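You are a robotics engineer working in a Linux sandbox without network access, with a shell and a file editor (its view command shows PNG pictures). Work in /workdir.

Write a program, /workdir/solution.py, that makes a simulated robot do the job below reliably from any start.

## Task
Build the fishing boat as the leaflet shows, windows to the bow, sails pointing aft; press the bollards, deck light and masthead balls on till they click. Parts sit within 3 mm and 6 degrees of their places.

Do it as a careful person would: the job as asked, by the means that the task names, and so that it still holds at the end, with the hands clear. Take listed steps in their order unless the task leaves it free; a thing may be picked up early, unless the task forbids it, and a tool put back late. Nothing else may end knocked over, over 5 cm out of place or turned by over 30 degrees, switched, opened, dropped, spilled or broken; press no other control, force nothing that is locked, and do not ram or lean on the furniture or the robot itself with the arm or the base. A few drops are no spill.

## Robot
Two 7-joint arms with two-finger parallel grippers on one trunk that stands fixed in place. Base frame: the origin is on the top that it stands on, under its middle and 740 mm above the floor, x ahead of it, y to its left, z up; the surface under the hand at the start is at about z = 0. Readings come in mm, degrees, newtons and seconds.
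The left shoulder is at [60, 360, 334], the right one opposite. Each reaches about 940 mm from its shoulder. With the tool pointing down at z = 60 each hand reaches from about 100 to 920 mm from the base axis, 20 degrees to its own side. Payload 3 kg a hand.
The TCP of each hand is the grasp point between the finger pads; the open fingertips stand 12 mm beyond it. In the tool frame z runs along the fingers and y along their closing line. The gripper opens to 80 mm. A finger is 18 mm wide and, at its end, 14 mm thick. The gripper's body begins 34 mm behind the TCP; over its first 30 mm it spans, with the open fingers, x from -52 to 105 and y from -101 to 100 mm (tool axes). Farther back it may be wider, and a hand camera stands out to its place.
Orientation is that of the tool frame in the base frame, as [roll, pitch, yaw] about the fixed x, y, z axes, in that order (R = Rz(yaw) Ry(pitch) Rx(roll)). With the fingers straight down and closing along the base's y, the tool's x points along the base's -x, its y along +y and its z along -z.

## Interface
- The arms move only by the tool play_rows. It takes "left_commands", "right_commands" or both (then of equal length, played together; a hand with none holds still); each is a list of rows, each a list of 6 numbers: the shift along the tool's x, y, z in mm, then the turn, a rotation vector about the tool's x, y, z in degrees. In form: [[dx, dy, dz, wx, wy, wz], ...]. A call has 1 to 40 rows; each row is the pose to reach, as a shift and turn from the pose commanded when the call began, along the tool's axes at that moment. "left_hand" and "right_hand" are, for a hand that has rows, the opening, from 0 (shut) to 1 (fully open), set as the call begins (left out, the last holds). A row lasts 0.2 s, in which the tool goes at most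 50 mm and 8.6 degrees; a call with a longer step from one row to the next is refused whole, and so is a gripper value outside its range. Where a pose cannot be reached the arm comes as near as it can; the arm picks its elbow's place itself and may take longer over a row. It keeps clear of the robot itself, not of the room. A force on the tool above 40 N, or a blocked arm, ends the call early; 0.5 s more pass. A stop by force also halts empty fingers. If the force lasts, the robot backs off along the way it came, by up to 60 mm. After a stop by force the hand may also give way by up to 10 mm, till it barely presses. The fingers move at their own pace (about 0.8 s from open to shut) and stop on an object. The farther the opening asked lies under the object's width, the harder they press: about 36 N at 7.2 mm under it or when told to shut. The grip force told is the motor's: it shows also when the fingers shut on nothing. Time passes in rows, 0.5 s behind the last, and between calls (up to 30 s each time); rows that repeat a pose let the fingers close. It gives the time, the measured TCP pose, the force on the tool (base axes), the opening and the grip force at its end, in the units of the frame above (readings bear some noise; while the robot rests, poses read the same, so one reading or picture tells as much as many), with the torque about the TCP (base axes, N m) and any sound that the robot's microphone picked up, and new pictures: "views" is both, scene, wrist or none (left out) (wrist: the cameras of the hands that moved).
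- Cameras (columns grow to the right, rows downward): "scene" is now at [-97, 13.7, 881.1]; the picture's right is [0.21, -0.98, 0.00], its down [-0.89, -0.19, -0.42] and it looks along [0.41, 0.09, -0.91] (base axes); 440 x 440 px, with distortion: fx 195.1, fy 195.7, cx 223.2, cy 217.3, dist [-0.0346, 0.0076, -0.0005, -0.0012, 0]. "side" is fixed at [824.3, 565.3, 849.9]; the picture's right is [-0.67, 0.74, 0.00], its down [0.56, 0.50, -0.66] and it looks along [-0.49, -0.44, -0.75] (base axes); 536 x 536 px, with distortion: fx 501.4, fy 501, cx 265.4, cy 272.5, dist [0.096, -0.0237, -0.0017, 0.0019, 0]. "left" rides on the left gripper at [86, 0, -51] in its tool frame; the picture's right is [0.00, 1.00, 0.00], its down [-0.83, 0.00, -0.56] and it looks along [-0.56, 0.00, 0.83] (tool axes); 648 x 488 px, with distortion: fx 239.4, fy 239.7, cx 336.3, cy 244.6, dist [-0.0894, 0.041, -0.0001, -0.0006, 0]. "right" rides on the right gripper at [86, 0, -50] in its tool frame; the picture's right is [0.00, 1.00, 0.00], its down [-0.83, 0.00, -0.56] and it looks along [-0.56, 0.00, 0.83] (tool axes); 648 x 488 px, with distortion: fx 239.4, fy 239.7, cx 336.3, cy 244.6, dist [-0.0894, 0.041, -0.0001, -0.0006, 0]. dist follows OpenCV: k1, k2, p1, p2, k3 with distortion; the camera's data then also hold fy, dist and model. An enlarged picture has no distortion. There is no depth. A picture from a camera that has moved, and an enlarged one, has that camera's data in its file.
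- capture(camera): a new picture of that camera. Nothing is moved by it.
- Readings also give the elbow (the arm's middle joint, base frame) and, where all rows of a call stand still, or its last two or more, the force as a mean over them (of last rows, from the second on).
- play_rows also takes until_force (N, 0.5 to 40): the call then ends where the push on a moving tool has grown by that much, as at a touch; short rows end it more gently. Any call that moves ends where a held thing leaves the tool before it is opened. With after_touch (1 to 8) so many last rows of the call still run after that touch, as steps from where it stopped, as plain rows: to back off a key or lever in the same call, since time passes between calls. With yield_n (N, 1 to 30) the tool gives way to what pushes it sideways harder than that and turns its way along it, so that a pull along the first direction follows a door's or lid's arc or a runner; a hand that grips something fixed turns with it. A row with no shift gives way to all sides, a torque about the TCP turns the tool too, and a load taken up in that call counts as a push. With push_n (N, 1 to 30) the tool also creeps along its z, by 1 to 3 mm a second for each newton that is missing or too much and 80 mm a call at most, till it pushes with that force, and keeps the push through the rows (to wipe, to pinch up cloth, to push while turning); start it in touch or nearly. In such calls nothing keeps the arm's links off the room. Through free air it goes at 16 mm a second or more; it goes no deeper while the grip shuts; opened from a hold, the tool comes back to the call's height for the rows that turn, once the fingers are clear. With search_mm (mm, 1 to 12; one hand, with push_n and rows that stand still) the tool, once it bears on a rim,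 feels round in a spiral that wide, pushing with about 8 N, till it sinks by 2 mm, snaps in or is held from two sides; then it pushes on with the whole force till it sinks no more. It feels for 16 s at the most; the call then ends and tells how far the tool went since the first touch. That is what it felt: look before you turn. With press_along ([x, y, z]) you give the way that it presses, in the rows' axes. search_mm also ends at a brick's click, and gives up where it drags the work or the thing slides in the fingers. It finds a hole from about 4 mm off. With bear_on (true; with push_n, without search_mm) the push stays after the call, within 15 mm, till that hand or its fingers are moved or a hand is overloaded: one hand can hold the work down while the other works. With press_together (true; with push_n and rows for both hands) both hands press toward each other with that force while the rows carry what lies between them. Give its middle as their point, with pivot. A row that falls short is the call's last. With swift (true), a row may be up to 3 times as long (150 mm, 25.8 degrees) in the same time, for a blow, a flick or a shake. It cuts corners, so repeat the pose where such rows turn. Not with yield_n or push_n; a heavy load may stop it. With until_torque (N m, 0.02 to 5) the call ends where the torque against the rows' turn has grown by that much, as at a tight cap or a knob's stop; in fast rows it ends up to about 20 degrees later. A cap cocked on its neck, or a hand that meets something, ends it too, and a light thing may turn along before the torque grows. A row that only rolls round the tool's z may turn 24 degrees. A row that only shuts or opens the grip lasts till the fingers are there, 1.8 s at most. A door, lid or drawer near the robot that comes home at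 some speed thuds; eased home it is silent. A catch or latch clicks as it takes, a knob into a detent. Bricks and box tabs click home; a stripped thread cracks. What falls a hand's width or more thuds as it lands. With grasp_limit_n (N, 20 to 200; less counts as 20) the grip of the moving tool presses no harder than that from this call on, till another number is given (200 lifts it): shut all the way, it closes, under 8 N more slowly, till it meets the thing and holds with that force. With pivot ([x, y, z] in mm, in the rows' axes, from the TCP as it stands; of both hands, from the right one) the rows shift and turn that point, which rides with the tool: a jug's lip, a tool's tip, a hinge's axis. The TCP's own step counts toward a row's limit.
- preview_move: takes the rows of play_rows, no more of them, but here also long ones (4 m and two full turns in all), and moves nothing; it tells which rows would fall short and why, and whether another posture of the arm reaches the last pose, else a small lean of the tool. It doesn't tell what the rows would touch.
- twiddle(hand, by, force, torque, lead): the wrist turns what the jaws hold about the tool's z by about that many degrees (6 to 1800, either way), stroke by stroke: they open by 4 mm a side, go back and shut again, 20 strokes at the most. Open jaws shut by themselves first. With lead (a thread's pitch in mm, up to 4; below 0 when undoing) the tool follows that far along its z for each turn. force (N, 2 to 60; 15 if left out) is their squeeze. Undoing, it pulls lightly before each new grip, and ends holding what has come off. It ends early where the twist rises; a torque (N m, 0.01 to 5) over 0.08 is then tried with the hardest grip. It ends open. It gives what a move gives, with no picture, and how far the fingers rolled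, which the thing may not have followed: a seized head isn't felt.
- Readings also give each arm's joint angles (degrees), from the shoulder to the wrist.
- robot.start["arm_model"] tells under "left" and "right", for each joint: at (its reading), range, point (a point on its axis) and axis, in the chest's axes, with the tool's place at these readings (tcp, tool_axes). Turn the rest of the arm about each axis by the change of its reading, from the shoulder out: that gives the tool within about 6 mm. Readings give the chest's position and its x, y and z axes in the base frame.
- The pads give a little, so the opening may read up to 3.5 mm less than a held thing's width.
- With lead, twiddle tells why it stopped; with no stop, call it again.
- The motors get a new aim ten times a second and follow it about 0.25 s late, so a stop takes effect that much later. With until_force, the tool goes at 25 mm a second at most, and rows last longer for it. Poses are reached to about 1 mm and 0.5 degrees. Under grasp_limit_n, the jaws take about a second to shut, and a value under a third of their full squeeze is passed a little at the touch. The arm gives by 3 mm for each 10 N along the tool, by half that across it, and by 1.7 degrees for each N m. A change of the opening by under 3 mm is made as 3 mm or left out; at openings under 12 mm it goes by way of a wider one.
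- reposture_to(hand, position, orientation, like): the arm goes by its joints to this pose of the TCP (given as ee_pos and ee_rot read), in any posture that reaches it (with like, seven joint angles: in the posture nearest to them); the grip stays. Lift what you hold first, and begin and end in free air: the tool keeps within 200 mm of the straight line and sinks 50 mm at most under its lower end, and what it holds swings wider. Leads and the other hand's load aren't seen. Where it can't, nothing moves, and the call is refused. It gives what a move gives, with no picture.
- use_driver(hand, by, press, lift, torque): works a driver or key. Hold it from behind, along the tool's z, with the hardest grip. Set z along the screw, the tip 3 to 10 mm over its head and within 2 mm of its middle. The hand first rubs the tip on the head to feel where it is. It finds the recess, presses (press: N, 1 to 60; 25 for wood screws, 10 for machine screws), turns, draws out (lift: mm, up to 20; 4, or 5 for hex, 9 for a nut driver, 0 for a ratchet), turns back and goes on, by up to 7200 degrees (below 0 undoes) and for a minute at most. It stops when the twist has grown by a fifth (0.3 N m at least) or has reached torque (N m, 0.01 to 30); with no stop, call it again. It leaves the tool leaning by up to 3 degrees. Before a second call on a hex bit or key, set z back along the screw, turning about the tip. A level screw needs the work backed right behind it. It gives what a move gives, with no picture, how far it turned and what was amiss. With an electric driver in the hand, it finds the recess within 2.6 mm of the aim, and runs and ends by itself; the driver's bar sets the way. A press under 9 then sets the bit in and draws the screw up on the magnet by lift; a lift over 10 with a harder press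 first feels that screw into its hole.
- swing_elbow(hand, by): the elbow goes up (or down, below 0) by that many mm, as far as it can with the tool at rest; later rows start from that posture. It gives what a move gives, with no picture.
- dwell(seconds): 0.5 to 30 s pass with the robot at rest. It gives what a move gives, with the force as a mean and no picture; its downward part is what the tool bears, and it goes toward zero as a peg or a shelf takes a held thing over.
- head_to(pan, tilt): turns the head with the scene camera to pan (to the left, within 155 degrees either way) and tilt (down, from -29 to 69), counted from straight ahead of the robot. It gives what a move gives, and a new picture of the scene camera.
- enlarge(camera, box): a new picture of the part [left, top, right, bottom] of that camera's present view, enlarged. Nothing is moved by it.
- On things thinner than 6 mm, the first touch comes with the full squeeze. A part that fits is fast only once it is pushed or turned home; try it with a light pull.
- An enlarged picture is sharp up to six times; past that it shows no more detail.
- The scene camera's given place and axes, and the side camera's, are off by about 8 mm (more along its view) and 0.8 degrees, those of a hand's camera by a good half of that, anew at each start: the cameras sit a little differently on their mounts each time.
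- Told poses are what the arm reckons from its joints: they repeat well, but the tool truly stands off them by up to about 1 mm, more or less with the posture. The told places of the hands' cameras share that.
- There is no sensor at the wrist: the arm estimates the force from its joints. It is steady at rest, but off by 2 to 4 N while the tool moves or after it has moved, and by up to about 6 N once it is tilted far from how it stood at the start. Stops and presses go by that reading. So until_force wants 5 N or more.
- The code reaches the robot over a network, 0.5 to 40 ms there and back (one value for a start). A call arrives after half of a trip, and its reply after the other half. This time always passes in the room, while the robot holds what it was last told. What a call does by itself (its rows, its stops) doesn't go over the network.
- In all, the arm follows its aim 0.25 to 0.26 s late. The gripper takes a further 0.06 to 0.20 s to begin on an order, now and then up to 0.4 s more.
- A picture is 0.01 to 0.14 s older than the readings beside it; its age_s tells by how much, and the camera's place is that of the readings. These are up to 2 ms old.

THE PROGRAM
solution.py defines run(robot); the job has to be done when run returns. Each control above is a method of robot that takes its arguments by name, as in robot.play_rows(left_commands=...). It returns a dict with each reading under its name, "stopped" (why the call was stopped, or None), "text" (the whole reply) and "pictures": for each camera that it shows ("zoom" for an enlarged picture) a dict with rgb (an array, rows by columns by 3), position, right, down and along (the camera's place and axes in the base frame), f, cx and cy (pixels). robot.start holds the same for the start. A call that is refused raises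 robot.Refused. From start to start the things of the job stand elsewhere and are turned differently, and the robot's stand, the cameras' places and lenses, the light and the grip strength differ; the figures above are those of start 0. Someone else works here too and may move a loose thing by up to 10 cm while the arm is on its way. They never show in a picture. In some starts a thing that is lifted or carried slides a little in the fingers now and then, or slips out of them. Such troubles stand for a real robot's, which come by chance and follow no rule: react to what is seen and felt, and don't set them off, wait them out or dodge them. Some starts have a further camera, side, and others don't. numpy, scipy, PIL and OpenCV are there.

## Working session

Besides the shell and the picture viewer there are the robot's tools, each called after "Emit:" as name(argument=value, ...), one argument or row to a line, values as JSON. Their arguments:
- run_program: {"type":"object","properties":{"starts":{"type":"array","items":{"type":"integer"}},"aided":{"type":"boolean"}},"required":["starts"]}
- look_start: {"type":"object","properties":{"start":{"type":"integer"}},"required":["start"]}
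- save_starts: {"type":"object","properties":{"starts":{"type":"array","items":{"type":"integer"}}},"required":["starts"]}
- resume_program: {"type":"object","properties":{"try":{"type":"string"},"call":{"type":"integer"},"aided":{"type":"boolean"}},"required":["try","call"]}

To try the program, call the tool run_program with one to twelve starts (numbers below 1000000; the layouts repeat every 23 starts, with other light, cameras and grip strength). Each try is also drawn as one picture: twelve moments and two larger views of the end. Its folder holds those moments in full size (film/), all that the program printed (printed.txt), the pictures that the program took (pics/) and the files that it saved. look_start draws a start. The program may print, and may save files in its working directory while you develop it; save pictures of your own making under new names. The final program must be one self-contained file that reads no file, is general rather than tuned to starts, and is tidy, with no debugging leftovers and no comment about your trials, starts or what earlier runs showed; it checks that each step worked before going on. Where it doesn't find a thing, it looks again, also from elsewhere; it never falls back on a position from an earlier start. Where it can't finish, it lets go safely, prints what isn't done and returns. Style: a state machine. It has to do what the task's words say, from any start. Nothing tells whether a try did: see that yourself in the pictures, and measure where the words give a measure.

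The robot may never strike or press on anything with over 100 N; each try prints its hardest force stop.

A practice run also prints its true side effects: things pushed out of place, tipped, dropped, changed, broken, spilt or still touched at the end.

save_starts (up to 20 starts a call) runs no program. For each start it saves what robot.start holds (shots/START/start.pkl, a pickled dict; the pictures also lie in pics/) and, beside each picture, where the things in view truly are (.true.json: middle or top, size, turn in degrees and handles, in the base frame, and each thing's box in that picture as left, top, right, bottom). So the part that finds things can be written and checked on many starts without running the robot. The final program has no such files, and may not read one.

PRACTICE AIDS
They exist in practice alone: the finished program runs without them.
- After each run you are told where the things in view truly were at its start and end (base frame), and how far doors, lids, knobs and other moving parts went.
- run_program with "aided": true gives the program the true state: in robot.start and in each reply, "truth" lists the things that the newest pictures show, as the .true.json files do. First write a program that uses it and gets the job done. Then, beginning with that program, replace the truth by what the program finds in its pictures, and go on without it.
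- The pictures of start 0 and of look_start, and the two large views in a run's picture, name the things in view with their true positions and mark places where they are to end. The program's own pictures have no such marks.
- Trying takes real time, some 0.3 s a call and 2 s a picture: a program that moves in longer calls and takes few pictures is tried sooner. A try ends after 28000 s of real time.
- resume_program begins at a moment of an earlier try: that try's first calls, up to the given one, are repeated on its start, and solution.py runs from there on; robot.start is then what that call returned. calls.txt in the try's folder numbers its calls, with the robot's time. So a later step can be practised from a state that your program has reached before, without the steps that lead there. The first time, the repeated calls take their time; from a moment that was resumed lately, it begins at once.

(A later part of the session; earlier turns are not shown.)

```bash
cd /workdir && bash dev/seg.sh 21_0 466 706 'measure_(grip|seat)' | sed -E 's/measure_//; s/share //; s/yaw [^ ]* //' | cut -c1-100 | head -24; grep "calibrate:" runs/021_start0/log.txt | cut -c1-200; python3 dev/pic.py 21_0 3 0.62 453 454 460 706 707 709
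```

```text
[471] grip: [0, 0, 0, -0.1, 0.5, 0] 0.74 part (286.27 -62.03 88.82 | lean 0.6)
[481] grip: [0.5, 0, -0.5, -0.1, 0.5, 0] 0.69 part (286.30 -60.38 88.36 | lean 0.5)
[492] grip: [0, 0, 0, 0, 0.3, 0] 0.66 part (284.85 -59.99 89.02 | lean 0.4)
[502] grip: [0, 0, 0.1, -0.1, 0.1, 0] 0.77 part (284.01 -61.66 88.96 | lean 0.4)
[512] grip: [0, 0, 0, 0, -0.2, 0] 0.72 part (285.36 -64.26 88.06 | lean 0.4)
[522] grip: [-0.1, 0, 0, -0.1, -0.1, 0] 0.71 part (287.57 -64.09 87.95 | lean 0.1)
[524] grip: [0.4, -0.1, 0, 0.1, 0.6, 0] 0.70 part (285.91 -62.48 88.09 | lean 0.5)
[536] grip: [-0.6, 0, -0.5, 0, 0, 0] 0.72 part (287.79 -61.59 112.52 | lean 0.3)
[537] grip: [-0.5, 0, 0, 0.1, 0, 0] 0.79 part (288.27 -61.83 112.56 | lean 0.2)
[537] seat: (286.22 -61.90 62.38 | lean 0) hull (286.22 40.73 0.43 | yaw -90 lean 0)
[539] grip: [0, -0.1, 0.4, 0.1, 0.9, 0] 0.75 part (284.30 -62.49 87.60 | lean 0.8)
[550] grip: [1.0, 0.1, -0.5, 0.1, 1.5, 0] 0.63 part (284.25 -61.42 88.92 | lean 1.4)
[552] grip: [0, 0, 0, 0, -0.2, 0] 0.63 part (288.21 -61.76 89.09 | lean 0.2)
[562] grip: [0.5, 0, 0, 0, 0.7, 0] 0.53 part (285.28 -59.58 87.98 | lean 0.5)
[564] grip: [0, -0.1, 0, 0.1, -0.1, 0] 0.66 part (287.02 -61.55 89.06 | lean 0.5)
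[566] grip: [-0.1, 0, 0, 0, -0.2, 0] 0.64 part (287.87 -60.48 87.85 | lean 0.4)
[576] grip: [0, 0.1, 0, -0.1, 0, 0] 0.56 part (286.56 -59.61 88.96 | lean 0.4)
[586] grip: [0, 0, 0, 0.1, 0.2, 0] 0.69 part (284.47 -61.89 88.27 | lean 0.2)
[596] grip: [-0.1, 0, 0, 0, 0, 0] 0.62 part (286.08 -62.92 87.98 | lean 0)
[598] grip: [-0.1, -0.1, 0, 0, -0.1, 0] 0.66 part (285.40 -64.12 88.09 | lean 0.1)
[600] grip: [0, 0, 0, 0, -0.1, 0] 0.65 part (285.21 -62.98 89.00 | lean 0.2)
[610] grip: [0, 0, 0, 0, -0.1, 0] 0.63 part (287.87 -63.69 89.31 | lean 0.3)
[621] grip: [-0.5, 0, 0.5, -0.1, -0.2, 0] 0.70 part (287.76 -63.08 112.12 | lean 0.3)
[622] grip: [-1.0, 0.1, 0, 0.1, -0.9, 0] 0.84 part (289.65 -64.92 112.05 | lean 1.2)
[15]   calibrate: right (284.84 40.53 -0.00 | yaw -89.9 lean 0.0) corr [1.2, -0.09, -4.42] [0.25, -0.1, 0.65] mount [86.45, -0.72, -50.46] 0.6s
[40]   calibrate: left (285.79 40.55 -0.00 | yaw -90.0 lean 0.0) corr [-5.89, 2.84, -0.63] [-0.32, 0.33, 0.46] mount [88.74, -1.46, -51.34] 0.7s
```

View /workdir/v/a.png

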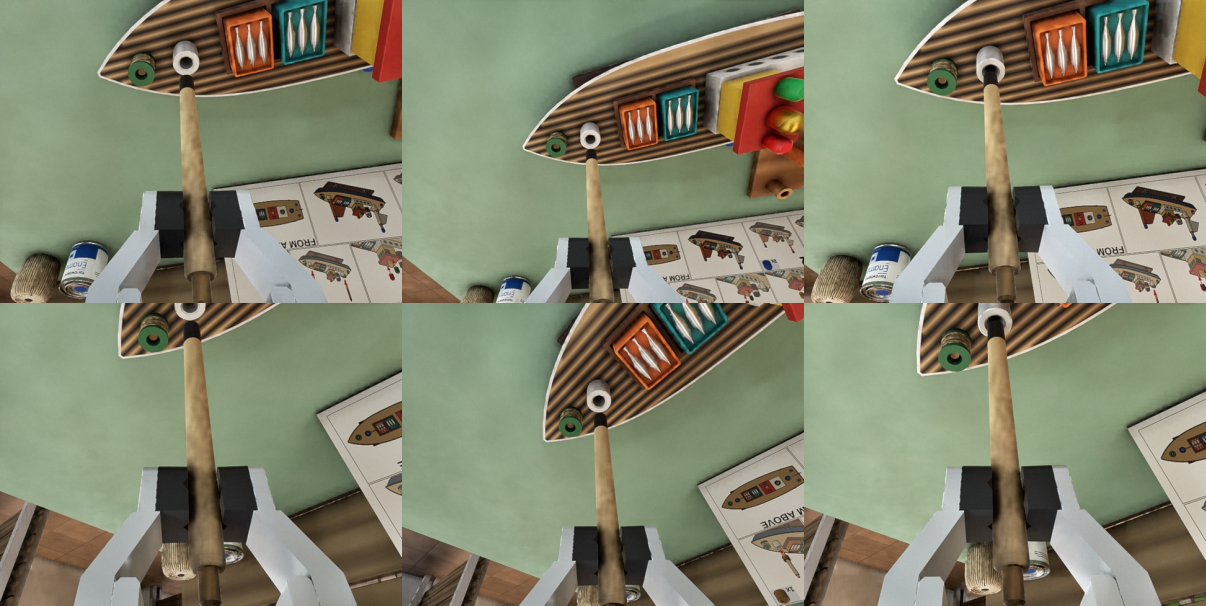

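```bash
cd /workdir && cat > dev/slides.py <<'E'
import sys; A=sys.argv[1:]; sys.argv=['x']; exec(open('/workdir/dev/replay.py').read().split("if __name__")[0])
import re
# true motion of held parts in the tool frame, per grip
for d in sorted(glob.glob(f'/workdir/runs/{int(A[0]):03d}_start*')):
    n=f'{A[0]}_{d.split("start")[-1]}'; pose={}; held={}; out=[]
    for k,name,kw,r in calls_of(n):
        if not isinstance(r,dict): continue
        for h in('left','right'):
            if h+'_ee_pos' in r:
                pose[h]=frame(r[h+'_ee_pos'],rotation=Rotation.from_euler('xyz',r[h+'_ee_rot'],degrees=True).as_matrix())
                if kw.get(h+'_hand')==0 and r[h+'_grip_width']>5: held[h]=dict(k=k,name=None,tr=[],last=last)
                elif h in held and (kw.get(h+'_hand',0)>0 or r[h+'_grip_width']<5):
                    H=held.pop(h); tr=H['tr']
                    if tr:
                        c=np.array([t[1] for t in tr]); dev=np.abs(c-c[0]).max(); tl=np.array([t[2] for t in tr])
                        if dev>1.4 or len(A)>1: out.append(f'{H["name"]}@{H["k"]}: '+' '.join(f'{t[0]}{np.round(t[1]-c[0],1).tolist()}t{t[2]}' for i,t in enumerate(tr) if i and np.abs(t[1]-tr[i-1][1]).max()>1.2))
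                    if r[h+'_grip_width']<5: out.append(f'SLIP@{k} after {k-H["k"]}')
        if r.get('truth') and r['pictures']:
            last=(k,r['truth'],dict(pose))
            for h,H in held.items():
                for kk,T,P in ([H['last']] if not H['tr'] else [])+[last]:
                    for t in T:
                        c=carry(inverse(P[h]),t['centre'])
                        if abs(c[1])<3 and abs(c[0])<45 and -20<c[2]<75 and t['name']!='boat hull' and H['name'] in(None,t['name']):
                            H['name']=t['name']; H['tr'].append((kk,c,t.get('tilt'))); break
    _print(n,*out,sep='\n   ')
E
python3 dev/slides.py 21 | cut -c1-260; python3 dev/slides.py 20 | cut -c1-260
```

```text
21_0
   mast@449: 
   mast@730: 733[0.7, 1.9, -0.1]t0
21_1
21_2
21_4
   winch drum@66: 69[1.6, -0.1, 0.1]t0
21_5
   orange fish load@166: 170[-0.9, -0.5, 2.4]t8
   SLIP@207 after 2
   wheelhouse@292: 296[0.7, -1.0, 3.4]t0
   mast@489: 492[-3.7, 0.3, 10.8]t0
21_9
   SLIP@71 after 1
   orange fish load@175: 179[-0.4, -0.6, 3.5]t0
   SLIP@198 after 1
   red side lamp@380: 
20_0
   red side lamp@422: 428[-1.6, -0.1, 0.8]t0
20_1
   SLIP@139 after 1
   deck light@434: 
   white sail@653: 660[-0.6, -3.6, 0.6]t1
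   SLIP@682 after 2
20_2
   teal fish load@205: 209[0.1, 1.4, -0.4]t0
   deckhouse@230: 234[0.3, 1.6, -1.5]t1
   smokestack@259: 
   wheelhouse@282: 
   cabin roof@306: 
   deck light@332: 338[0.6, -1.5, -1.8]t0
   red side lamp@395: 403[1.3, 0.1, -0.6]t0
20_9
```

```bash
cd /workdir && bash dev/seg.sh 21_5 486 512 | cut -c1-140; python3 dev/fz.py 21_5 "ball" | cut -c1-330;  python3 dev/fz.py 21_1 "ball" | cut -c1-330; python3 dev/fz.py 21_0 "aft masthead" | cut -c1-330
```

```text
[486] triangulate: 2 (372.86 533.05 12.18 | yaw -4.1 lean 0.2) share 0.84 in tool [-37.64, 0.3, 145.77]
[487] l rows7 [-9.2 0.2 33.4 0 0.3 0 ] uf=10 -> [374.3, 533.3, 128.3] F [-0.9, -1.0, -0.4] w 23.2 0
[488] triangulate: 3 (372.73 533.01 12.23 | yaw -4.1 lean 0.2) share 0.87 in tool [-29.7, -0.11, 112.41]
[489] l rows1 [0. 0 0. 0 0. 0.] left_hand=0 -> [374.3, 533.3, 128.5] F [-0.9, -1.2, -0.4] w 9.9 26.4
[490] l rows7 [ 19.6 -0.1 -71.8 0 0. 0 ] uf=14 -> [374.3, 533.0, 203.1] F [-1.5, -1.3, -1.2] w 9.1 25.4
[490] == carry aft mast t=584
[493] measure_grip: [0, -0.1, 0.5, -0.1, -0.5, 0] share 0.65 part (312.31 244.36 121.24 | yaw -17.9 lean 0.8)
[494] measure_grip: [-0.5, 0, -0.5, 0, -0.6, 0] share 0.74 part (314.13 244.00 121.62 | yaw -17.9 lean 1.4)
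[494] measure_seat: (310.99 246.30 62.27 | yaw -92.9 lean 0) hull (304.10 110.86 0.30 | yaw -92.9 lean 0)
[494] == aim aft mast t=586
[495] l rows3 [-4.6 1.1 20.8 -0.1 1.4 0 ] uf=14 -> [311.7, 247.2, 216.8] F [-4.2, -1.3, 0.7] w 9.1 26.0
[496] measure_grip: [-2.0, 0, 0, 0.2, -0.5, 0] share 0.65 part (313.93 246.47 99.76 | yaw -17.8 lean 0.4)
[497] l rows1 [ 2. -1. 0.1 0 0.4 0 ] uf=14 -> [309.5, 246.8, 217.7] F [-2.7, 0, 0.3] w 9.1 26.2
[498] measure_grip: [0, 0.2, -0.5, -0.1, -0.4, 0] share 0.61 part (312.00 245.87 101.25 | yaw -17.9 lean 0.5)
[498] == set_on aft mast t=593
[499] l rows6 [-2.4 0 8.1 0 0. 0 ] uf=7 -> [310.1, 246.5, 209.1] F [-0.8, 0.7, -0.3] w 9.1 26.3
[500] l rows8 [-8.6 0 28.6 0 0. 0 ] uf=7 -> [310.2, 246.5, 189.8] F [-1.3, 1.5, 1.8] w 9.1 25.2 stopped in row 7 (left hand): the force on t
[501] l rows1 [-0.5 0.3 1.3 0 0. 0 ] -> [310.4, 246.5, 189.8] F [-1.8, 1.8, 5.0] w 9.1 26.0
[502] l rows1 [-0.4 0.3 1.3 0 0. 0 ] -> [310.8, 247.4, 189.7] F [-1.8, 0.2, 7.3] w 9.1 26.1
[503] l rows1 [-0.5 0.1 1.3 0 0. 0 ] -> [311.4, 246.7, 189.6] F [-2.1, 0.1, 12.4] w 9.1 26.1
[504] l rows1 [-0.5 0 1.3 0 0. 0 ] -> [311.8, 246.7, 189.5] F [-2.2, -0.2, 15.0] w 9.1 25.8
[505] l rows1 [-0.5 0 1.3 0 0. 0 ] -> [312.4, 246.1, 189.2] F [-1.5, 0.6, 17.4] w 9.1 26.2
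[506] l rows1 [ 1.5 0 -4.9 0 0. 0 ] -> [310.7, 247.0, 189.2] F [0.3, 1.1, 4.3] w 9.1 26.1
[506] == let_go aft mast t=603
[507] l rows1 [0. 0 0. 0 0. 0.] left_hand=0.21 -> [310.6, 246.9, 188.0] F [-0.4, 1.6, 0.7] w 17.1 0.2
[508] l rows5 [ 14.4 0.3 -47.8 0 0. 0 ] -> [310.5, 247.1, 237.9] F [-2.7, -0.9, -1.0] w 17.1 0.1
[508] == check aft mast t=606
[509] measure_fitted: 1 cover 0.96 share 0.72 off [-0.01, -0.12, -0.07] [0.3, 0, 0]
[509] == plan mast collar t=606
[509] transfer: left cost 10.4 (pick 1.0 place 9.4) w19/31 grip [0 0 14.] tilt 0 slant 0/0 q [ -1. 13. 1. 145. -1. 22. -13.] -> [ 57. -13. -
[509] == approach mast collar t=606
[511] l rows1 [0. 0 0. 0 0. 0.] left_hand=0.39 -> [520.6, 352.9, 88.8] F [-2.5, 0, -0.2] w 31.2 0.2

[613] press: 215.4:1.3S 215.3:2.5 215.1:7.0 215.0:9.2 214.9:11.6 214.6:13.6 213.6:15.3 213.4:17.4 210.7:15.1 209.2:15.5 208.8:16.9 207.1:17.2 206.3:17.7 206.3:20.1 206.2:22.7 206.1:26.9 205.9:28.6 206.2:7.5 part-seat(7.3 -8.6 3.4 l2.3) 206.4:0.4 253.6:-0.5 
[666] press: 214.1:0.4 212.9:-0.4 211.6:-0.8 209.3:-1.3 209.3:-1.0 part-seat(-0.1 -0.3 -3.1 l0.1) 209.2:-0.8 262.4:-1.8 
[707] press: 216.6:-2.6S 216.2:-0.5 215.8:3.4 215.9:6.9 215.0:9.6 213.4:9.4 211.3:7.5 209.5:7.1 208.7:7.4 207.4:9.0 206.7:8.4 206.8:1.9 part-seat(-2.9 4.5 -1.2 l0.4) 205.9:-1.9 257.1:-3.7

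[581] press: 216.8:0.9S 216.7:2.4 216.5:6.5 216.4:9.0 216.3:11.7 216.2:15.9 215.7:18.4 215.5:20.0 208.9:10.1 208.9:13.0 208.8:15.0 208.5:16.9 206.8:12.5 204.7:15.7 205.0:5.9 part-seat(1.0 -3.9 -2.4 l2.1) 205.1:0.3 255.1:-1.4

[911] press: 216.6:1.3S 216.5:2.8 216.4:7.0 216.5:10.1 216.2:12.8 215.8:14.4 212.1:10.2 211.2:11.4 206.2:3.2 206.3:2.4 part-seat(-0.4 -1.9 2.1 l0.0) 206.1:1.2 258.0:-0.4 
[925] push_home: 299.5:-1.6 225.6:0.0 224.0:0.7 223.5:2.3 223.4:4.5 223.2:5.8 223.0:7.3 222.2:8.1! 222.6:2.8 297.8:-2.7
```

```bash
cd /workdir && bash dev/seg.sh 21_0 843 871 'measure|triang|==' | cut -c1-150; bash dev/seg.sh 21_1 570 602 'measure|triang|transfer' | cut -c1-150; python3 dev/pic.py 21_0 3 0.62 851 853 866 869 911 922 ; cp v/a.png v/b.png;  python3 dev/pic.py 21_1 3 0.62 $(bash dev/seg.sh 21_1 570 602 'measure' | sed -E 's/^\[([0-9]+)\].*/\1/' | uniq | tail -6)
```

```text
[849] measure_grip: [-0.5, 0.1, 1.0, 0, -5.0, 0] share 0.78 part (286.99 -62.03 241.03 | yaw -104.9 lean 4.7)
[850] measure_grip: [0, 0.1, 0, 0, 0.1, 0] share 0.67 part (287.01 -62.04 241.13 | yaw -104.9 lean 4.6)
[850] measure_seat: (285.41 -61.41 192.44 | yaw -90.1 lean 0.5) hull (285.39 40.06 0.52 | yaw -90.1 lean 0)
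[850] == aim fore masthead ball t=986
[852] measure_grip: [0, 0, 0, 0, 0, 0] share 0.75 part (285.05 -60.66 205.04 | yaw -104.8 lean 0.7)
[854] measure_grip: [0, 0, 0, 0, 0, 0] share 0.70 part (285.21 -61.64 206.14 | yaw -104.9 lean 0.2)
[854] == press fore masthead ball t=990
[866] measure_grip: [-1.1, 0.1, -7.1, 0, 0, 0] share 0.58 part (284.61 -58.11 197.14 | yaw -104.8 lean 0.2)
[866] == let_go fore masthead ball t=999
[868] == check fore masthead ball t=1002
[869] measure_fitted: 1 cover 0.67 share 0.24 off [0.02, 0, 9.48] [0, 0, 0]
[574] measure_grip: [0, 0, 0, 0, 0, 0] share 0.74 part (331.59 171.16 242.39 | yaw 103.7 lean 0.2)
[575] measure_grip: [0, 0, 0, 0, 0, 0] share 0.63 part (331.64 171.13 242.42 | yaw 103.7 lean 0.2)
[575] measure_seat: (330.61 170.87 192.43 | yaw 89.6 lean 0.5) hull (330.81 67.45 0.39 | yaw 89.6 lean 0)
[577] measure_grip: [-0.6, 0.1, 0.5, 0, -2.5, 0] share 0.81 part (332.00 169.93 205.09 | yaw 103.7 lean 2.9)
[579] measure_grip: [-0.6, 0, 0.4, 0, -0.1, 0] share 0.84 part (330.17 170.31 204.48 | yaw 103.8 lean 0.9)
[581] measure_grip: [0, 0, 0, 0, 0, 0] share 0.79 part (331.23 170.17 205.57 | yaw 103.8 lean 0.2)
[597] measure_grip: [-3.1, 0, -0.6, 0, 2.4, 0] share 0.47 part (331.60 166.96 190.03 | yaw 103.8 lean 2.1)
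[600] measure_fitted: 1 cover 0.00 share 0.26 off [-0.02, 0.11, -0.01] [0, 0, 0]Traceback (most recent call last):
  File "/workdir/dev/pic.py", line 2, in <module>
    pm=picmap(A[0]); mont([pm[int(k)] for k in A[3:]],'/workdir/v/a.png',int(A[1]),float(A[2]))
                           ~~^^^^^^^^
KeyError: 851
```

View /workdir/v/a.png

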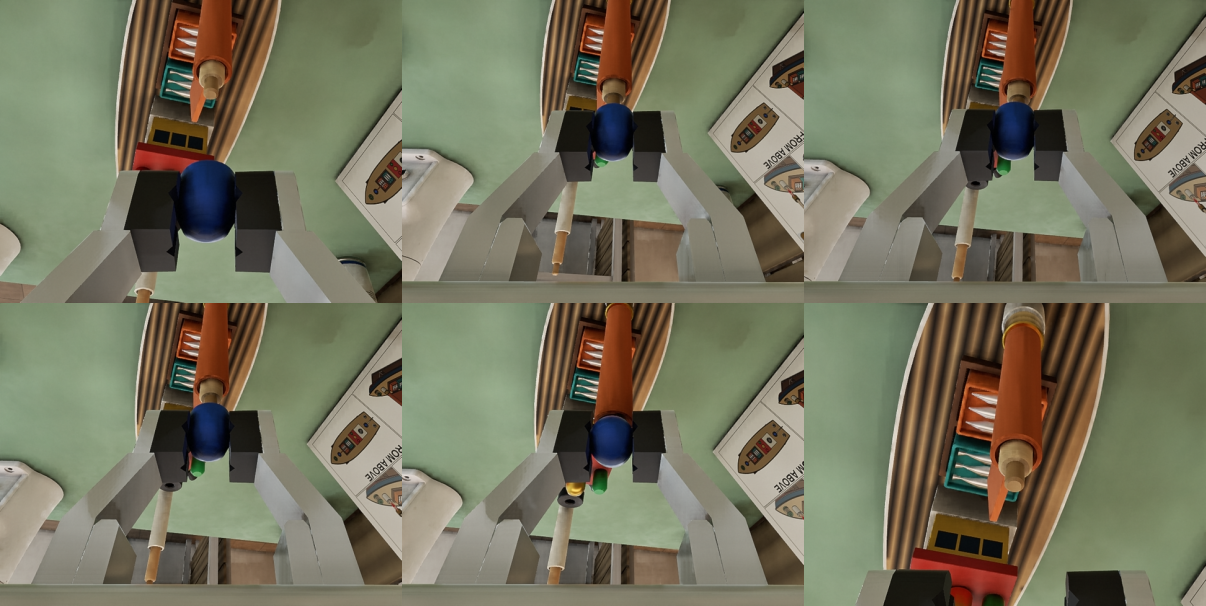

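```bash
cd /workdir && for s in 0 1 5 9; do echo "-- $s"; grep -E "examine: wheelhouse" runs/021_start$s/log.txt | cut -c1-120 | head -4; done; f(){ bash dev/seg.sh 21_$1 0 2000 'triang|== take|measure_fitted' | grep -A3 "take wheelhouse" | sed -n '3p;4p' | sed -E 's/^\[([0-9]+)\].*/\1/' | tr '\n' ' '; }; for s in 0 5 9; do echo $s $(f $s); done; python3 - <<'E'
import sys,subprocess; sys.argv=['x']; exec(open('/workdir/dev/replay.py').read().split("if __name__")[0])
import re
fs=[]
for s in (0,5,9):
    L=open(f'runs/021_start{s}/log.txt').read()
    seg=L[L.index('== approach wheelhouse'):]
    a=re.search(r'\[(\d+)\]\s+find_again',seg)[1]; c=re.search(r'\[(\d+)\]\s+measure_seat',L[L.index('== approach fore mast'):])[1]; b=re.search(r'\[(\d+)\]\s+measure_fitted',seg)[1]
    fs+=[picmap(f'21_{s}')[int(k)] for k in (a,b,c)]
mont(fs,'v/a.png',3,0.6)
E
```

```text
-- 0
[18]   examine: wheelhouse (432.10 -171.67 -0.00 | yaw -66.7 lean 0.0) cover 0.92 share 0.77 0.1s
[289]   examine: wheelhouse (432.19 -172.74 -0.00 | yaw 113.1 lean 0.0) cover 0.85 share 0.61 0.1s
[292]   examine: wheelhouse (432.13 -172.71 -0.00 | yaw 113.1 lean 0.0) cover 0.86 share 0.61 0.1s
-- 1
[51]   examine: wheelhouse (242.79 -348.51 -0.00 | yaw 153.0 lean 0.0) cover 0.92 share 0.74 0.1s
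[295]   examine: wheelhouse (242.31 -347.98 -0.00 | yaw 152.9 lean 0.0) cover 0.88 share 0.69 0.1s
-- 5
[45]   examine: wheelhouse (404.73 -197.19 -0.00 | yaw -21.1 lean 0.0) cover 0.91 share 0.84 0.1s
[284]   examine: wheelhouse (405.75 -197.18 -0.00 | yaw 158.6 lean 0.0) cover 0.92 share 0.75 0.1s
[287]   examine: wheelhouse (405.74 -197.25 0.00 | yaw 158.7 lean 0.0) cover 0.92 share 0.78 0.1s
-- 9
[19]   examine: wheelhouse (42.55 -188.78 -0.00 | yaw -138.3 lean 0.0) cover 0.85 share 0.82 0.1s
[280]   examine: wheelhouse (41.01 -189.13 -0.00 | yaw -138.3 lean 0.0) cover 0.91 share 0.56 0.1s
0 296 325
5 291 309
9 284 309
```

View /workdir/v/a.png

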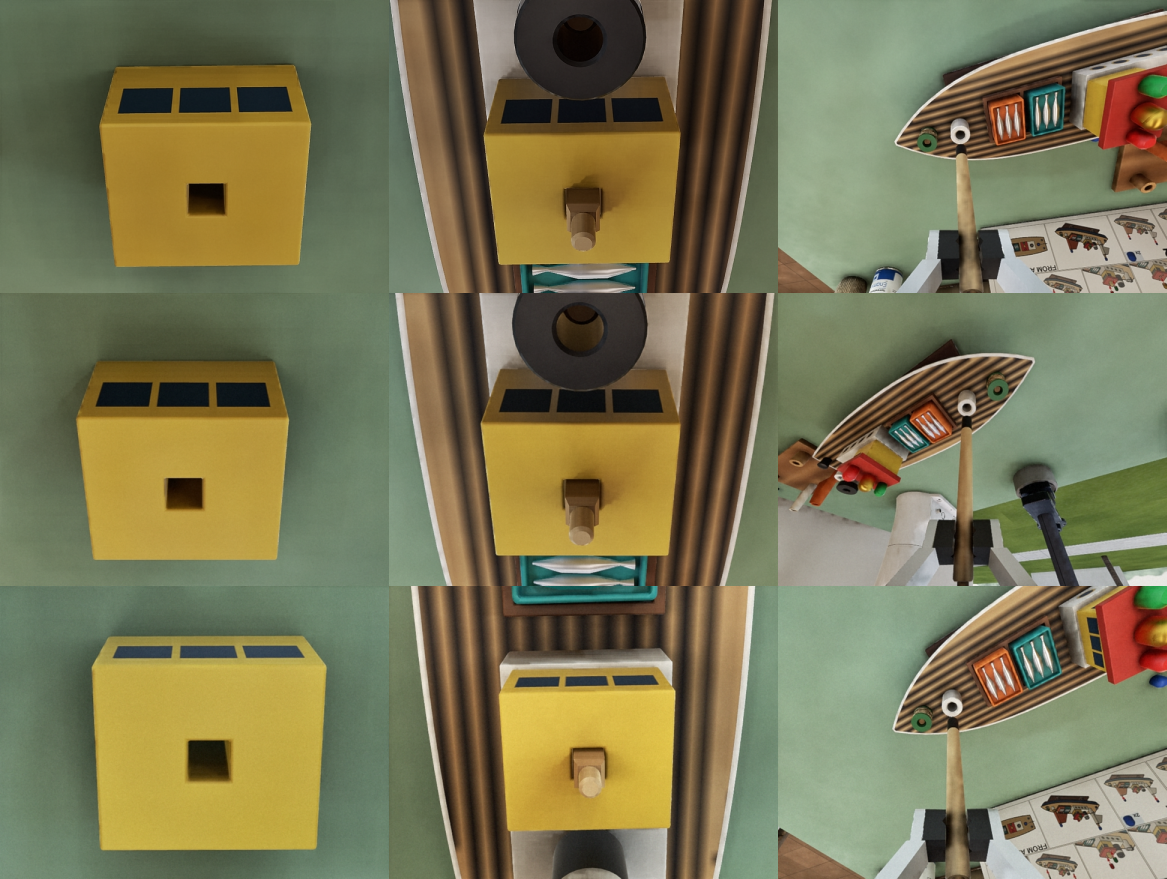

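```bash
cd /workdir && bash dev/seg.sh 21_9 472 486 | cut -c1-230 | head -24; bash dev/seg.sh 21_9 228 243 'triang|measure|find_ag|hand=' | cut -c1-150;  bash dev/seg.sh 21_5 160 178 'triang|measure|find_ag|hand=' | cut -c1-150; python3 - <<'E'
import sys; sys.argv=['x']; exec(open('/workdir/dev/replay.py').read().split("if __name__")[0])
for s in (0,1,5):
    last=None
    for k,n,kw,r in calls_of(f'21_{s}'):
        if isinstance(r,dict) and r.get('truth'):
            m=[(t['centre'],t.get('tilt')) for t in r['truth'] if t['name']=='mast' and abs(t['centre'][2]-132)<1.5]
            if len(m)==2 and m!=last: _print(s,k,m); last=m
E
```

```text
[472] measure_fitted: 1 cover 0.98 share 0.76 off [-0.03, 0.06, 0.05] [-0.1, 0.1, 0]
[472] == plan mast collar t=539
[472] transfer: NONE
[472] transfer: ASIDE mast collar left cost 39.4 (pick 35.2 place 4.2) w19/62 grip [ 9.5 0 15.6][-1, -14, -1, 5, 0, -3] tilt 51 slant 51/51 q [ 85. 38. -84. 169. 51. 83. -24.]
[472] transfer: left cost 10.5 (pick 1.1 place 9.3) w19/31 grip [ 0 0. 14.] tilt 0 slant 0/0 q [ 57. 36. 0 104. 0 39. 11.] -> [ 57. -14. 3. 149. 1. 45. 31.] z 174 idle 0
[472] == approach mast collar t=539
[476] REFUSED reposture_to it found no way there; nothing moved
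[477] REFUSED reposture_to it found no way there; nothing moved
[479] l rows1 [0. 0 0. 0 0. 0.] left_hand=0.77 -> [190.8, 348.1, 90.4] F [8.2, -11.7, -1.4] w 59.8 0
[481] find_again: (170.34 357.57 -0.00 | yaw 0 lean 0)
[481] == take mast collar t=552
[482] l rows4 [-29.7 5.1 26.3 -0.2 -0.1 -0.2] uf=10 -> [192.0, 347.3, 89.8] F [4.6, -6.0, -0.3] w 60.9 0 stopped in row 1 (left hand): the force on the tool changed by as much
[482] BLOCKED the fingers didn't get round the part
[482] == recover mast collar t=553
[482] == search mast collar t=553
[482] == plan mast collar t=553
[482] transfer: NONE
[482] transfer: NONE
[482] BLOCKED no way to bring the mast collar to its place
[482] == recover mast collar t=553
[482] == search mast collar t=553
[482] == plan mast collar t=553
[482] transfer: NONE
[482] transfer: NONE
[228] find_again: (320.76 -316.07 0.00 | yaw 133.8 lean 0)
[230] triangulate: 2 (320.58 -316.23 0.06 | yaw 133.9 lean 0) share 0.78 in tool [7.69, 0.2, 68.81]
[232] triangulate: 3 (320.51 -316.31 0.17 | yaw 133.7 lean 0) share 0.59 in tool [16.74, -0.14, 34.14]
[233] r rows1 [0. 0 0. 0 0. 0.] right_hand=0 -> [338.1, -334.1, 28.6] F [-0.3, -1.5, 0.6] w 53.7 30.6
[239] measure_grip: [-3.0, 0, -1.1, 0, -0.4, 0.1] share 0.70 part (269.87 166.55 160.16 | yaw -88.4 lean 0.5)
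[240] measure_grip: [-0.3, -0.1, 0, 0, 0.2, 0.1] share 0.84 part (270.03 166.82 160.68 | yaw -88.5 lean 0.3)
[240] measure_seat: (269.37 162.59 61.84 | yaw -88.1 lean 0) hull (271.61 96.12 -0.15 | yaw -88.1 lean 0)
[242] measure_grip: [-0.1, 0, 0.1, 0, 0.2, 0] share 0.84 part (268.61 162.86 139.17 | yaw -88.0 lean 0.3)
[161] find_again: (131.25 -168.99 -0.00 | yaw 92.6 lean 0)
[163] triangulate: 2 (131.27 -168.89 -0.61 | yaw 92.9 lean 0) share 0.51 in tool [-7.69, 0.37, 61.56]
[165] triangulate: 3 (131.28 -168.59 -1.47 | yaw 92.8 lean 0) share 0.55 in tool [1.09, -0.01, 27.84]
[166] l rows1 [0. 0 0. 0 0. 0.] left_hand=0 -> [131.0, -160.2, 25.1] F [-2.2, 1.0, 1.3] w 43.3 25.9
[171] measure_grip: [-1.6, 0, 2.5, 0, -3.3, 0] share 0.58 part (301.19 57.73 108.85 | yaw -93.1 lean 3.6)
[172] measure_grip: [0, 0, 0, 0, -0.2, 0] share 0.54 part (301.18 57.66 108.72 | yaw -93.2 lean 3.7)
[172] measure_seat: (301.69 60.88 62.49 | yaw -92.8 lean 0) hull (304.16 111.39 0.47 | yaw -92.8 lean 0)
[174] measure_grip: [0, -0.1, 0, 0, -0.1, 0] share 0.59 part (301.54 60.64 72.95 | yaw -92.6 lean 0.4)
[177] l rows1 [0. 0 0. 0 0. 0.] left_hand=0.64 -> [301.5, 53.1, 92.5] F [-1.6, 1.1, -0.9] w 51.3 0
0 739 [([285.0, -62.0, 132.0], 0), ([285.0, 176.0, 133.0], 0)]
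0 740 [([285.0, -62.0, 132.0], 0), ([285.0, 176.0, 132.0], 0)]
0 764 [([286.0, -62.0, 132.0], 0), ([285.0, 176.0, 132.0], 0)]
0 765 [([285.0, -62.0, 132.0], 0), ([285.0, 176.0, 132.0], 0)]
0 786 [([286.0, -62.0, 132.0], 0), ([285.0, 176.0, 132.0], 0)]
0 787 [([286.0, -61.0, 132.0], 1), ([285.0, 176.0, 132.0], 0)]
0 811 [([286.0, -61.0, 132.0], 1), ([286.0, 177.0, 132.0], 1)]
0 858 [([286.0, -61.0, 132.0], 2), ([286.0, 177.0, 132.0], 1)]
0 859 [([286.0, -60.0, 132.0], 2), ([286.0, 177.0, 132.0], 1)]
0 861 [([286.0, -59.0, 132.0], 3), ([286.0, 177.0, 132.0], 1)]
0 864 [([285.0, -61.0, 132.0], 2), ([286.0, 177.0, 132.0], 1)]
0 865 [([285.0, -61.0, 132.0], 1), ([286.0, 177.0, 132.0], 1)]
0 867 [([285.0, -60.0, 132.0], 2), ([286.0, 177.0, 132.0], 1)]
0 882 [([286.0, -60.0, 132.0], 3), ([286.0, 177.0, 132.0], 1)]
0 883 [([286.0, -59.0, 132.0], 3), ([286.0, 177.0, 132.0], 1)]
0 884 [([286.0, -60.0, 131.0], 3), ([286.0, 177.0, 132.0], 1)]
0 886 [([286.0, -59.0, 131.0], 3), ([286.0, 177.0, 132.0], 1)]
0 888 [([285.0, -60.0, 132.0], 2), ([286.0, 177.0, 132.0], 1)]
0 913 [([285.0, -60.0, 132.0], 2), ([286.0, 177.0, 132.0], 2)]
0 914 [([285.0, -60.0, 132.0], 2), ([286.0, 177.0, 132.0], 1)]
0 915 [([285.0, -60.0, 132.0], 2), ([286.0, 177.0, 132.0], 2)]
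0 919 [([285.0, -60.0, 132.0], 2), ([286.0, 178.0, 132.0], 2)]
0 920 [([285.0, -60.0, 132.0], 2), ([286.0, 175.0, 132.0], 0)]
0 923 [([285.0, -60.0, 132.0], 2), ([286.0, 177.0, 132.0], 1)]
0 933 [([285.0, -60.0, 132.0], 2), ([286.0, 177.0, 132.0], 2)]
0 937 [([285.0, -60.0, 132.0], 2), ([286.0, 177.0, 132.0], 1)]
1 480 [([331.0, 170.0, 132.0], 0), ([328.0, -67.0, 133.0], 0)]
1 481 [([331.0, 170.0, 132.0], 0), ([328.0, -68.0, 132.0], 0)]
1 530 [([331.0, 169.0, 132.0], 1), ([328.0, -68.0, 132.0], 0)]
1 559 [([331.0, 169.0, 132.0], 1), ([328.0, -69.0, 132.0], 1)]
1 584 [([332.0, 169.0, 132.0], 2), ([328.0, -69.0, 132.0], 1)]
1 585 [([331.0, 169.0, 132.0], 2), ([328.0, -69.0, 132.0], 1)]
1 586 [([332.0, 168.0, 132.0], 2), ([328.0, -69.0, 132.0], 1)]
1 588 [([332.0, 168.0, 131.0], 3), ([328.0, -69.0, 132.0], 1)]
1 589 [([333.0, 167.0, 131.0], 3), ([328.0, -69.0, 132.0], 1)]
1 590 [([332.0, 167.0, 132.0], 3), ([328.0, -69.0, 132.0], 1)]
1 592 [([332.0, 166.0, 131.0], 4), ([328.0, -69.0, 132.0], 1)]
1 594 [([332.0, 166.0, 132.0], 4), ([328.0, -69.0, 132.0], 1)]
1 595 [([333.0, 166.0, 131.0], 4), ([328.0, -69.0, 132.0], 1)]
1 596 [([332.0, 166.0, 132.0], 4), ([328.0, -69.0, 132.0], 1)]
1 598 [([332.0, 168.0, 132.0], 2), ([328.0, -69.0, 132.0], 1)]
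5 500 [([299.0, 9.0, 132.0], 0), ([310.0, 247.0, 132.0], 1)]
5 501 [([299.0, 9.0, 132.0], 0), ([310.0, 247.0, 132.0], 0)]
5 502 [([299.0, 9.0, 132.0], 0), ([310.0, 247.0, 132.0], 1)]
5 503 [([299.0, 9.0, 132.0], 0), ([311.0, 247.0, 132.0], 0)]
5 505 [([299.0, 9.0, 132.0], 0), ([312.0, 246.0, 132.0], 1)]
5 506 [([299.0, 9.0, 132.0], 0), ([310.0, 247.0, 132.0], 0)]
5 529 [([299.0, 9.0, 132.0], 0), ([311.0, 246.0, 132.0], 0)]
5 530 [([299.0, 9.0, 132.0], 0), ([311.0, 247.0, 132.0], 0)]
5 566 [([299.0, 11.0, 132.0], 2), ([311.0, 247.0, 132.0], 0)]
5 593 [([299.0, 11.0, 132.0], 2), ([310.0, 248.0, 132.0], 1)]
5 617 [([299.0, 11.0, 132.0], 2), ([310.0, 248.0, 132.0], 2)]
5 618 [([300.0, 10.0, 132.0], 2), ([310.0, 248.0, 132.0], 2)]
5 619 [([299.0, 10.0, 132.0], 2), ([310.0, 248.0, 132.0], 2)]
5 620 [([299.0, 11.0, 132.0], 2), ([310.0, 248.0, 132.0], 2)]
5 621 [([299.0, 10.0, 132.0], 1), ([310.0, 248.0, 132.0], 2)]
5 625 [([298.0, 10.0, 132.0], 1), ([310.0, 248.0, 132.0], 1)]
5 626 [([298.0, 10.0, 132.0], 2), ([310.0, 248.0, 132.0], 1)]
5 628 [([298.0, 10.0, 132.0], 1), ([310.0, 248.0, 132.0], 1)]
5 629 [([298.0, 10.0, 132.0], 2), ([310.0, 248.0, 132.0], 1)]
5 630 [([298.0, 10.0, 132.0], 1), ([310.0, 248.0, 132.0], 1)]
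5 631 [([297.0, 10.0, 132.0], 2), ([310.0, 248.0, 132.0], 1)]
5 633 [([298.0, 11.0, 132.0], 2), ([310.0, 248.0, 132.0], 1)]
5 708 [([299.0, 11.0, 132.0], 2), ([310.0, 248.0, 132.0], 1)]
5 713 [([298.0, 12.0, 132.0], 3), ([310.0, 248.0, 132.0], 1)]
5 715 [([298.0, 12.0, 132.0], 4), ([310.0, 248.0, 132.0], 1)]
5 716 [([298.0, 12.0, 132.0], 3), ([310.0, 248.0, 132.0], 1)]
5 719 [([298.0, 12.0, 132.0], 4), ([310.0, 248.0, 132.0], 1)]
5 721 [([299.0, 11.0, 132.0], 2), ([310.0, 248.0, 132.0], 1)]
```

```bash
cd /workdir && grep -E "examine: deckhouse" runs/021_start9/log.txt | cut -c1-120; grep "calibrate:" runs/021_start9/log.txt | cut -c1-170; python3 - <<'E'
import sys; sys.argv=['x']; exec(open('/workdir/dev/replay.py').read().split("if __name__")[0])
for k,n,kw,r in calls_of('21_9'):
    if 473<=k<=486 and isinstance(r,dict) and 'left_ee_pos' in r: _print(k,n,r['left_ee_pos'],r['left_joint angles'],r['left_ft_force'],r['left_torque'],r['stopped'], kw.get('like') and np.round(kw['like']))
pm=picmap('21_9'); mont([pm[480],pm[481],pm[228],pm[230],pm[232],pm[239]],'v/a.png',3,0.62)
E
ls runs/021_start9/film
```

```text
[47]   examine: deckhouse (669.79 -281.59 -0.00 | yaw 53.2 lean 0.0) cover 0.52 share 0.26 0.1s
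[48]   examine: deckhouse (680.71 -421.57 0.00 | yaw 149.9 lean 0.0) cover 0.54 share 0.22 0.1s
[52]   examine: deckhouse (323.58 -319.02 0.00 | yaw 133.6 lean 0.0) cover 0.90 share 0.83 0.0s
[169]   examine: deckhouse (679.35 -283.05 -0.00 | yaw 22.4 lean 0.0) cover 0.42 share 0.40 0.1s
[228]   examine: deckhouse (320.76 -316.07 0.00 | yaw 133.8 lean 0.0) cover 0.84 share 0.77 0.1s
[15]   calibrate: right (272.07 97.14 -0.00 | yaw -88.2 lean 0.0) corr [-2.67, 0.66, -1.79] [0.02, 0.3, 0.44] mount [86.84, -0.45, -50.48] 0.6s
[37]   calibrate: left (271.81 97.28 0.00 | yaw -88.3 lean 0.0) corr [-0.35, 3.18, -4.66] [-0.74, -0.03, -0.03] mount [88.42, -1.3, -51.23] 0.7s
473 reposture_to [391.1, 384.5, 221.4] [-9.1, -11.0, 3.5, 146.2, 3.3, 72.4, 5.3] [0.4, -1.4, -0.3] [0.08, 0.07, -0.09] None [-10. -11.   4. 146.   3.  73.   5.]
474 reposture_to [278.6, 465.2, 160.7] [-22.8, 1.3, -11.8, 149.4, 11.4, 82.5, 1.9] [0.5, -2.2, 0.0] [0.36, -0.03, -0.15] None [ -8.   1. -27. 149.  12.  82.   2.]
475 reposture_to [212.1, 357.7, 102.9] [23.2, 17.0, -42.1, 158.0, 28.6, 82.1, -9.2] [0.2, -2.3, -0.5] [0.25, -0.01, -0.08] None [ 25.  18. -44. 158.  29.  83. -10.]
478 reposture_to [188.1, 350.3, 90.2] [84.9, 36.4, -84.0, 168.5, 50.3, 81.5, -23.3] [0.7, -1.9, -0.6] [0.04, 0.24, -0.11] None [ 85.  38. -84. 169.  51.  83. -24.]
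479 play_rows [190.8, 348.1, 90.4] [85.0, 36.3, -84.0, 168.3, 50.6, 81.7, -23.1] [8.2, -11.7, -1.4] [0.12, 0.01, 0.14] None None
482 play_rows [192.0, 347.3, 89.8] [84.6, 36.0, -83.6, 168.1, 50.7, 81.6, -22.8] [4.6, -6.0, -0.3] [0.06, 0.01, -0.04] stopped in row 1 (left hand): the force on the tool changed by as much as was asked (hand on the robot's body); the commanded pose now lies on the row's line, as far along as the tool got None
483 reposture_to [197.8, 356.4, 122.3] [91.1, 40.2, -94.3, 167.3, 45.8, 89.1, -22.0] [1.1, -1.4, -0.8] [0.07, 0.21, -0.22] None [ 91.  41. -94. 167.  46.  90. -22.]
484 reposture_to [384.1, 281.8, 298.2] [44.7, 1.5, -46.2, 127.9, 22.9, 108.7, -33.3] [0.0, -3.2, -0.3] [0.17, 0.2, -0.31] None [ 46.   2. -47. 128.  23. 109. -34.]
485 reposture_to [274.8, 360.6, 731.4] [1.2, -37.0, -0.6, 88.8, -0.3, 128.1, -44.7] [2.0, 1.6, 0.3] [-0.21, 0.15, -0.02] None [  0. -37.  -0.  89.  -0. 128. -45.]
486 reposture_to [274.2, 360.3, 671.9] [1.5, -45.1, -0.6, 105.1, -0.4, 119.8, -44.4] [1.9, 0.6, 0.9] [0.04, 0.21, 0.11] None [  0. -45.   0. 105.   0. 120. -45.]
00_0s.png
01_23s.png
02_54s.png
03_89s.png
04_114s.png
05_144s.png
06_190s.png
07_235s.png
08_295s.png
09_369s.png
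10_480s.png
11_566s.png
```

View /workdir/v/a.png

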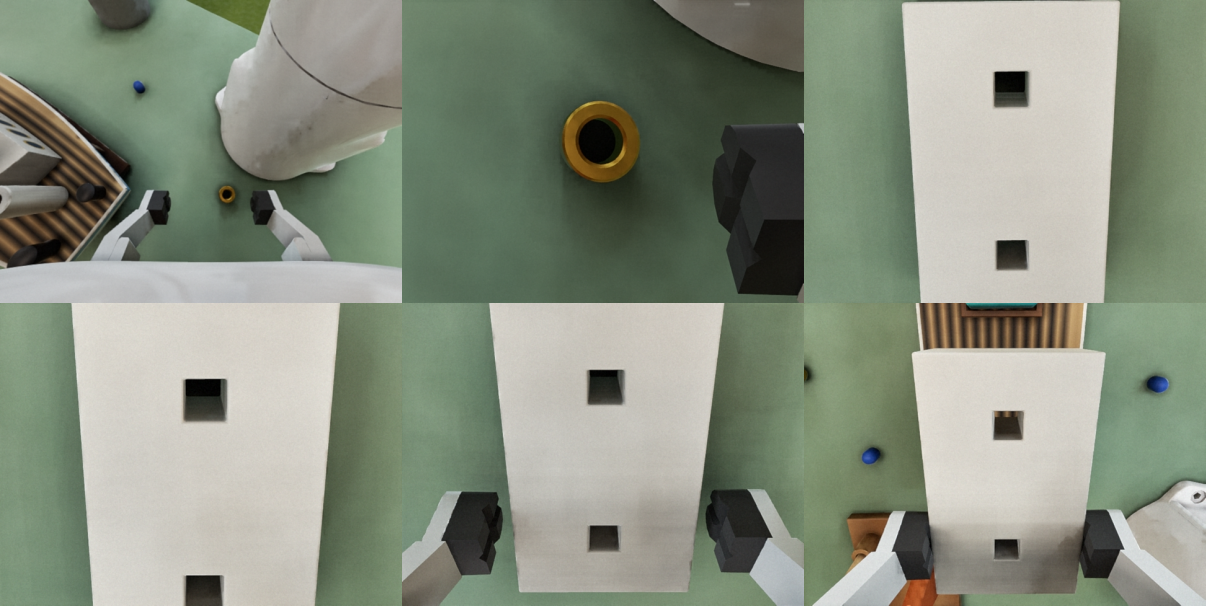

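```bash
cd /workdir && grep -n "find: left" runs/021_start9/log.txt | tail -3 | cut -c1-150; python3 - <<'E'
import sys; sys.argv=['x']; exec(open('/workdir/dev/replay.py').read().split("if __name__")[0])
F=Fake('21_9'); W=World(F.start); arm=W.arms[1]
for q,op in (([84.9, 36.4, -84.0, 168.5, 50.3, 81.5, -23.3],80),([85,38,-84,169,51,83,-24],62),([85.0, 36.3, -84.0, 168.3, 50.6, 81.7, -23.1],60)):
    q=np.array(q,float); sp=arm.opened(op); c=arm.centres(q,sp)[0]; _print('tcp',arm.tool(q)[:3,3])
    hi=np.flatnonzero(sp['link']>3); lo=np.flatnonzero(sp['link']<3)
    D=np.linalg.norm(c[hi,None]-c[lo],axis=2)-sp['radius'][hi,None]-sp['radius'][lo]
    for f in np.argsort(D,axis=None)[:2]:
        i,j=np.unravel_index(f,D.shape); _print(' link',sp['link'][hi[i]],sp['at'][hi[i]],c[hi[i]],'vs',sp['link'][lo[j]],sp['at'][lo[j]],c[lo[j]],'gap %.1f'%D[i,j])
    col=np.hypot(c[hi,0]-60,c[hi,1]-360)-70-sp['radius'][hi]; i=col.argmin(); _print(' column',sp['link'][hi[i]],sp['at'][hi[i]],c[hi[i]],'%.1f'%col[i])
E
grep -h "hand on\|robot's body\|on the robot" runs/0*/log.txt | wc -l; cat dev/near.py | head -30 | cut -c1-200
```

```text
676:[460]   find: left 1 legs p1.0 to [ 35. -29.  -4. 160.  -0.  77.   4.] tcp [269. 232. 238.] 0.0s
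697:[472]   find: left 3 legs p1.0 to [ 85.  38. -84. 169.  51.  83. -24.] tcp [188. 351.  91.] 0.7s
727:[482]   find: left 3 legs p1.0 to [  0. -45.   0. 105.   0. 120. -45.] tcp [274. 360. 672.] 0.2s
tcp [188.5 350.2  90.3]
 link 6 [ 87.   4. -55.] [175.9 346.9 192.5] vs 0 [   0.    0. -155.] [ 60. 360. 179.] gap 36.4
 link 6 [ 87.   4. -55.] [175.9 346.9 192.5] vs 0 [   0.    0. -120.] [ 60. 360. 214.] gap 37.6
 column 6 [ 6. 51.  9.] [150.  385.3  88.9] 20.5
tcp [182.6 350.9  91.3]
 link 6 [ 87.   4. -55.] [171.3 347.6 193.7] vs 0 [   0.    0. -155.] [ 60. 360. 179.] gap 31.9
 link 6 [ 87.   4. -55.] [171.3 347.6 193.7] vs 0 [   0.    0. -120.] [ 60. 360. 214.] gap 32.8
 column 6 [ 6. 42.  9.] [149.  378.3  90.4] 17.9
tcp [190.7 348.2  90.5]
 link 6 [ 87.   4. -55.] [177.8 345.2 192.6] vs 0 [   0.    0. -155.] [ 60. 360. 179.] gap 38.5
 link 6 [ 87.   4. -55.] [177.8 345.2 192.6] vs 0 [   0.    0. -120.] [ 60. 360. 214.] gap 39.6
 column 6 [ 6. 41.  9.] [157.9 375.1  89. ] 26.1
1
import json,glob,numpy as np
for s in range(23):
    T={}
    for f in sorted(glob.glob(f'/workdir/shots/{s}/pics/*.true.json')):
        for t in json.load(open(f))['things']: T[(t['name'],tuple(t['centre']))]=t
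    T=list(T.values()); h=[t for t in T if t['name']=='boat hull'][0]
    out=[]
    for t in T:
        c=np.array(t['centre'][:2])
        db=min(np.linalg.norm(c-[60,y]) for y in(360,-360)); dp=np.linalg.norm(c)
        a=np.radians(h['yaw']); l=(c-h['centre'][:2])@[[np.cos(a),-np.sin(a)],[np.sin(a),np.cos(a)]]
        tag=[f'base{db:.0f}']*int(db<200)+[f'pole{dp:.0f}']*int(dp<150)+[f'hull{abs(l[1])-57:.0f}']*int(t is not h and abs(l[0])<190 and abs(l[1])<57+60)
        if tag: out.append(f"{t['name'].split()[-1]}({c[0]:.0f},{c[1]:.0f}) {' '.join(tag)}")
    print(s,'hull',h['centre'][:2],h['yaw'],'|','; '.join(out))
```

```bash
cd /workdir && sed -n '/^479\|^478\|^482/p' runs/021_start9/calls.txt | cut -c1-300; python3 - <<'E'
import sys; sys.argv=['x']; exec(open('/workdir/dev/replay.py').read().split("if __name__")[0])
for k,n,kw,r in calls_of('21_9'):
    if k in (478,479): _print(k,kw,[l for l in r['text'].split('\n') if not l.startswith(('left_','right_','chest','head'))])
E
grep -ho "([a-z ']* on [a-z ']*)" runs/0*/log.txt | sort | uniq -c
```

```text
478 {'hand': 'left', 'position': [187.96346737015872, 350.6833725760705, 90.57361124493269], 'orientation': [-179.29196431497596, -50.75332770291718, -144.6900910134588], 'like': [85.32789261782719, 38.24561877741233, -83.95766307171054, 168.51136508457256, 51.4036897675182, 82.80781236615775, -24.30930703953881]} ['time: 550.7']
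479 {'left_commands': [[0.0, 0.0, 0.0, 0.0, 0.0, 0.0]], 'left_hand': 0.7730746851606598} ['time: 551.8', "left joints allow a turn about the tool's z of: [70.0, -160.0]"]
      1 (hand on the robot's body)
```

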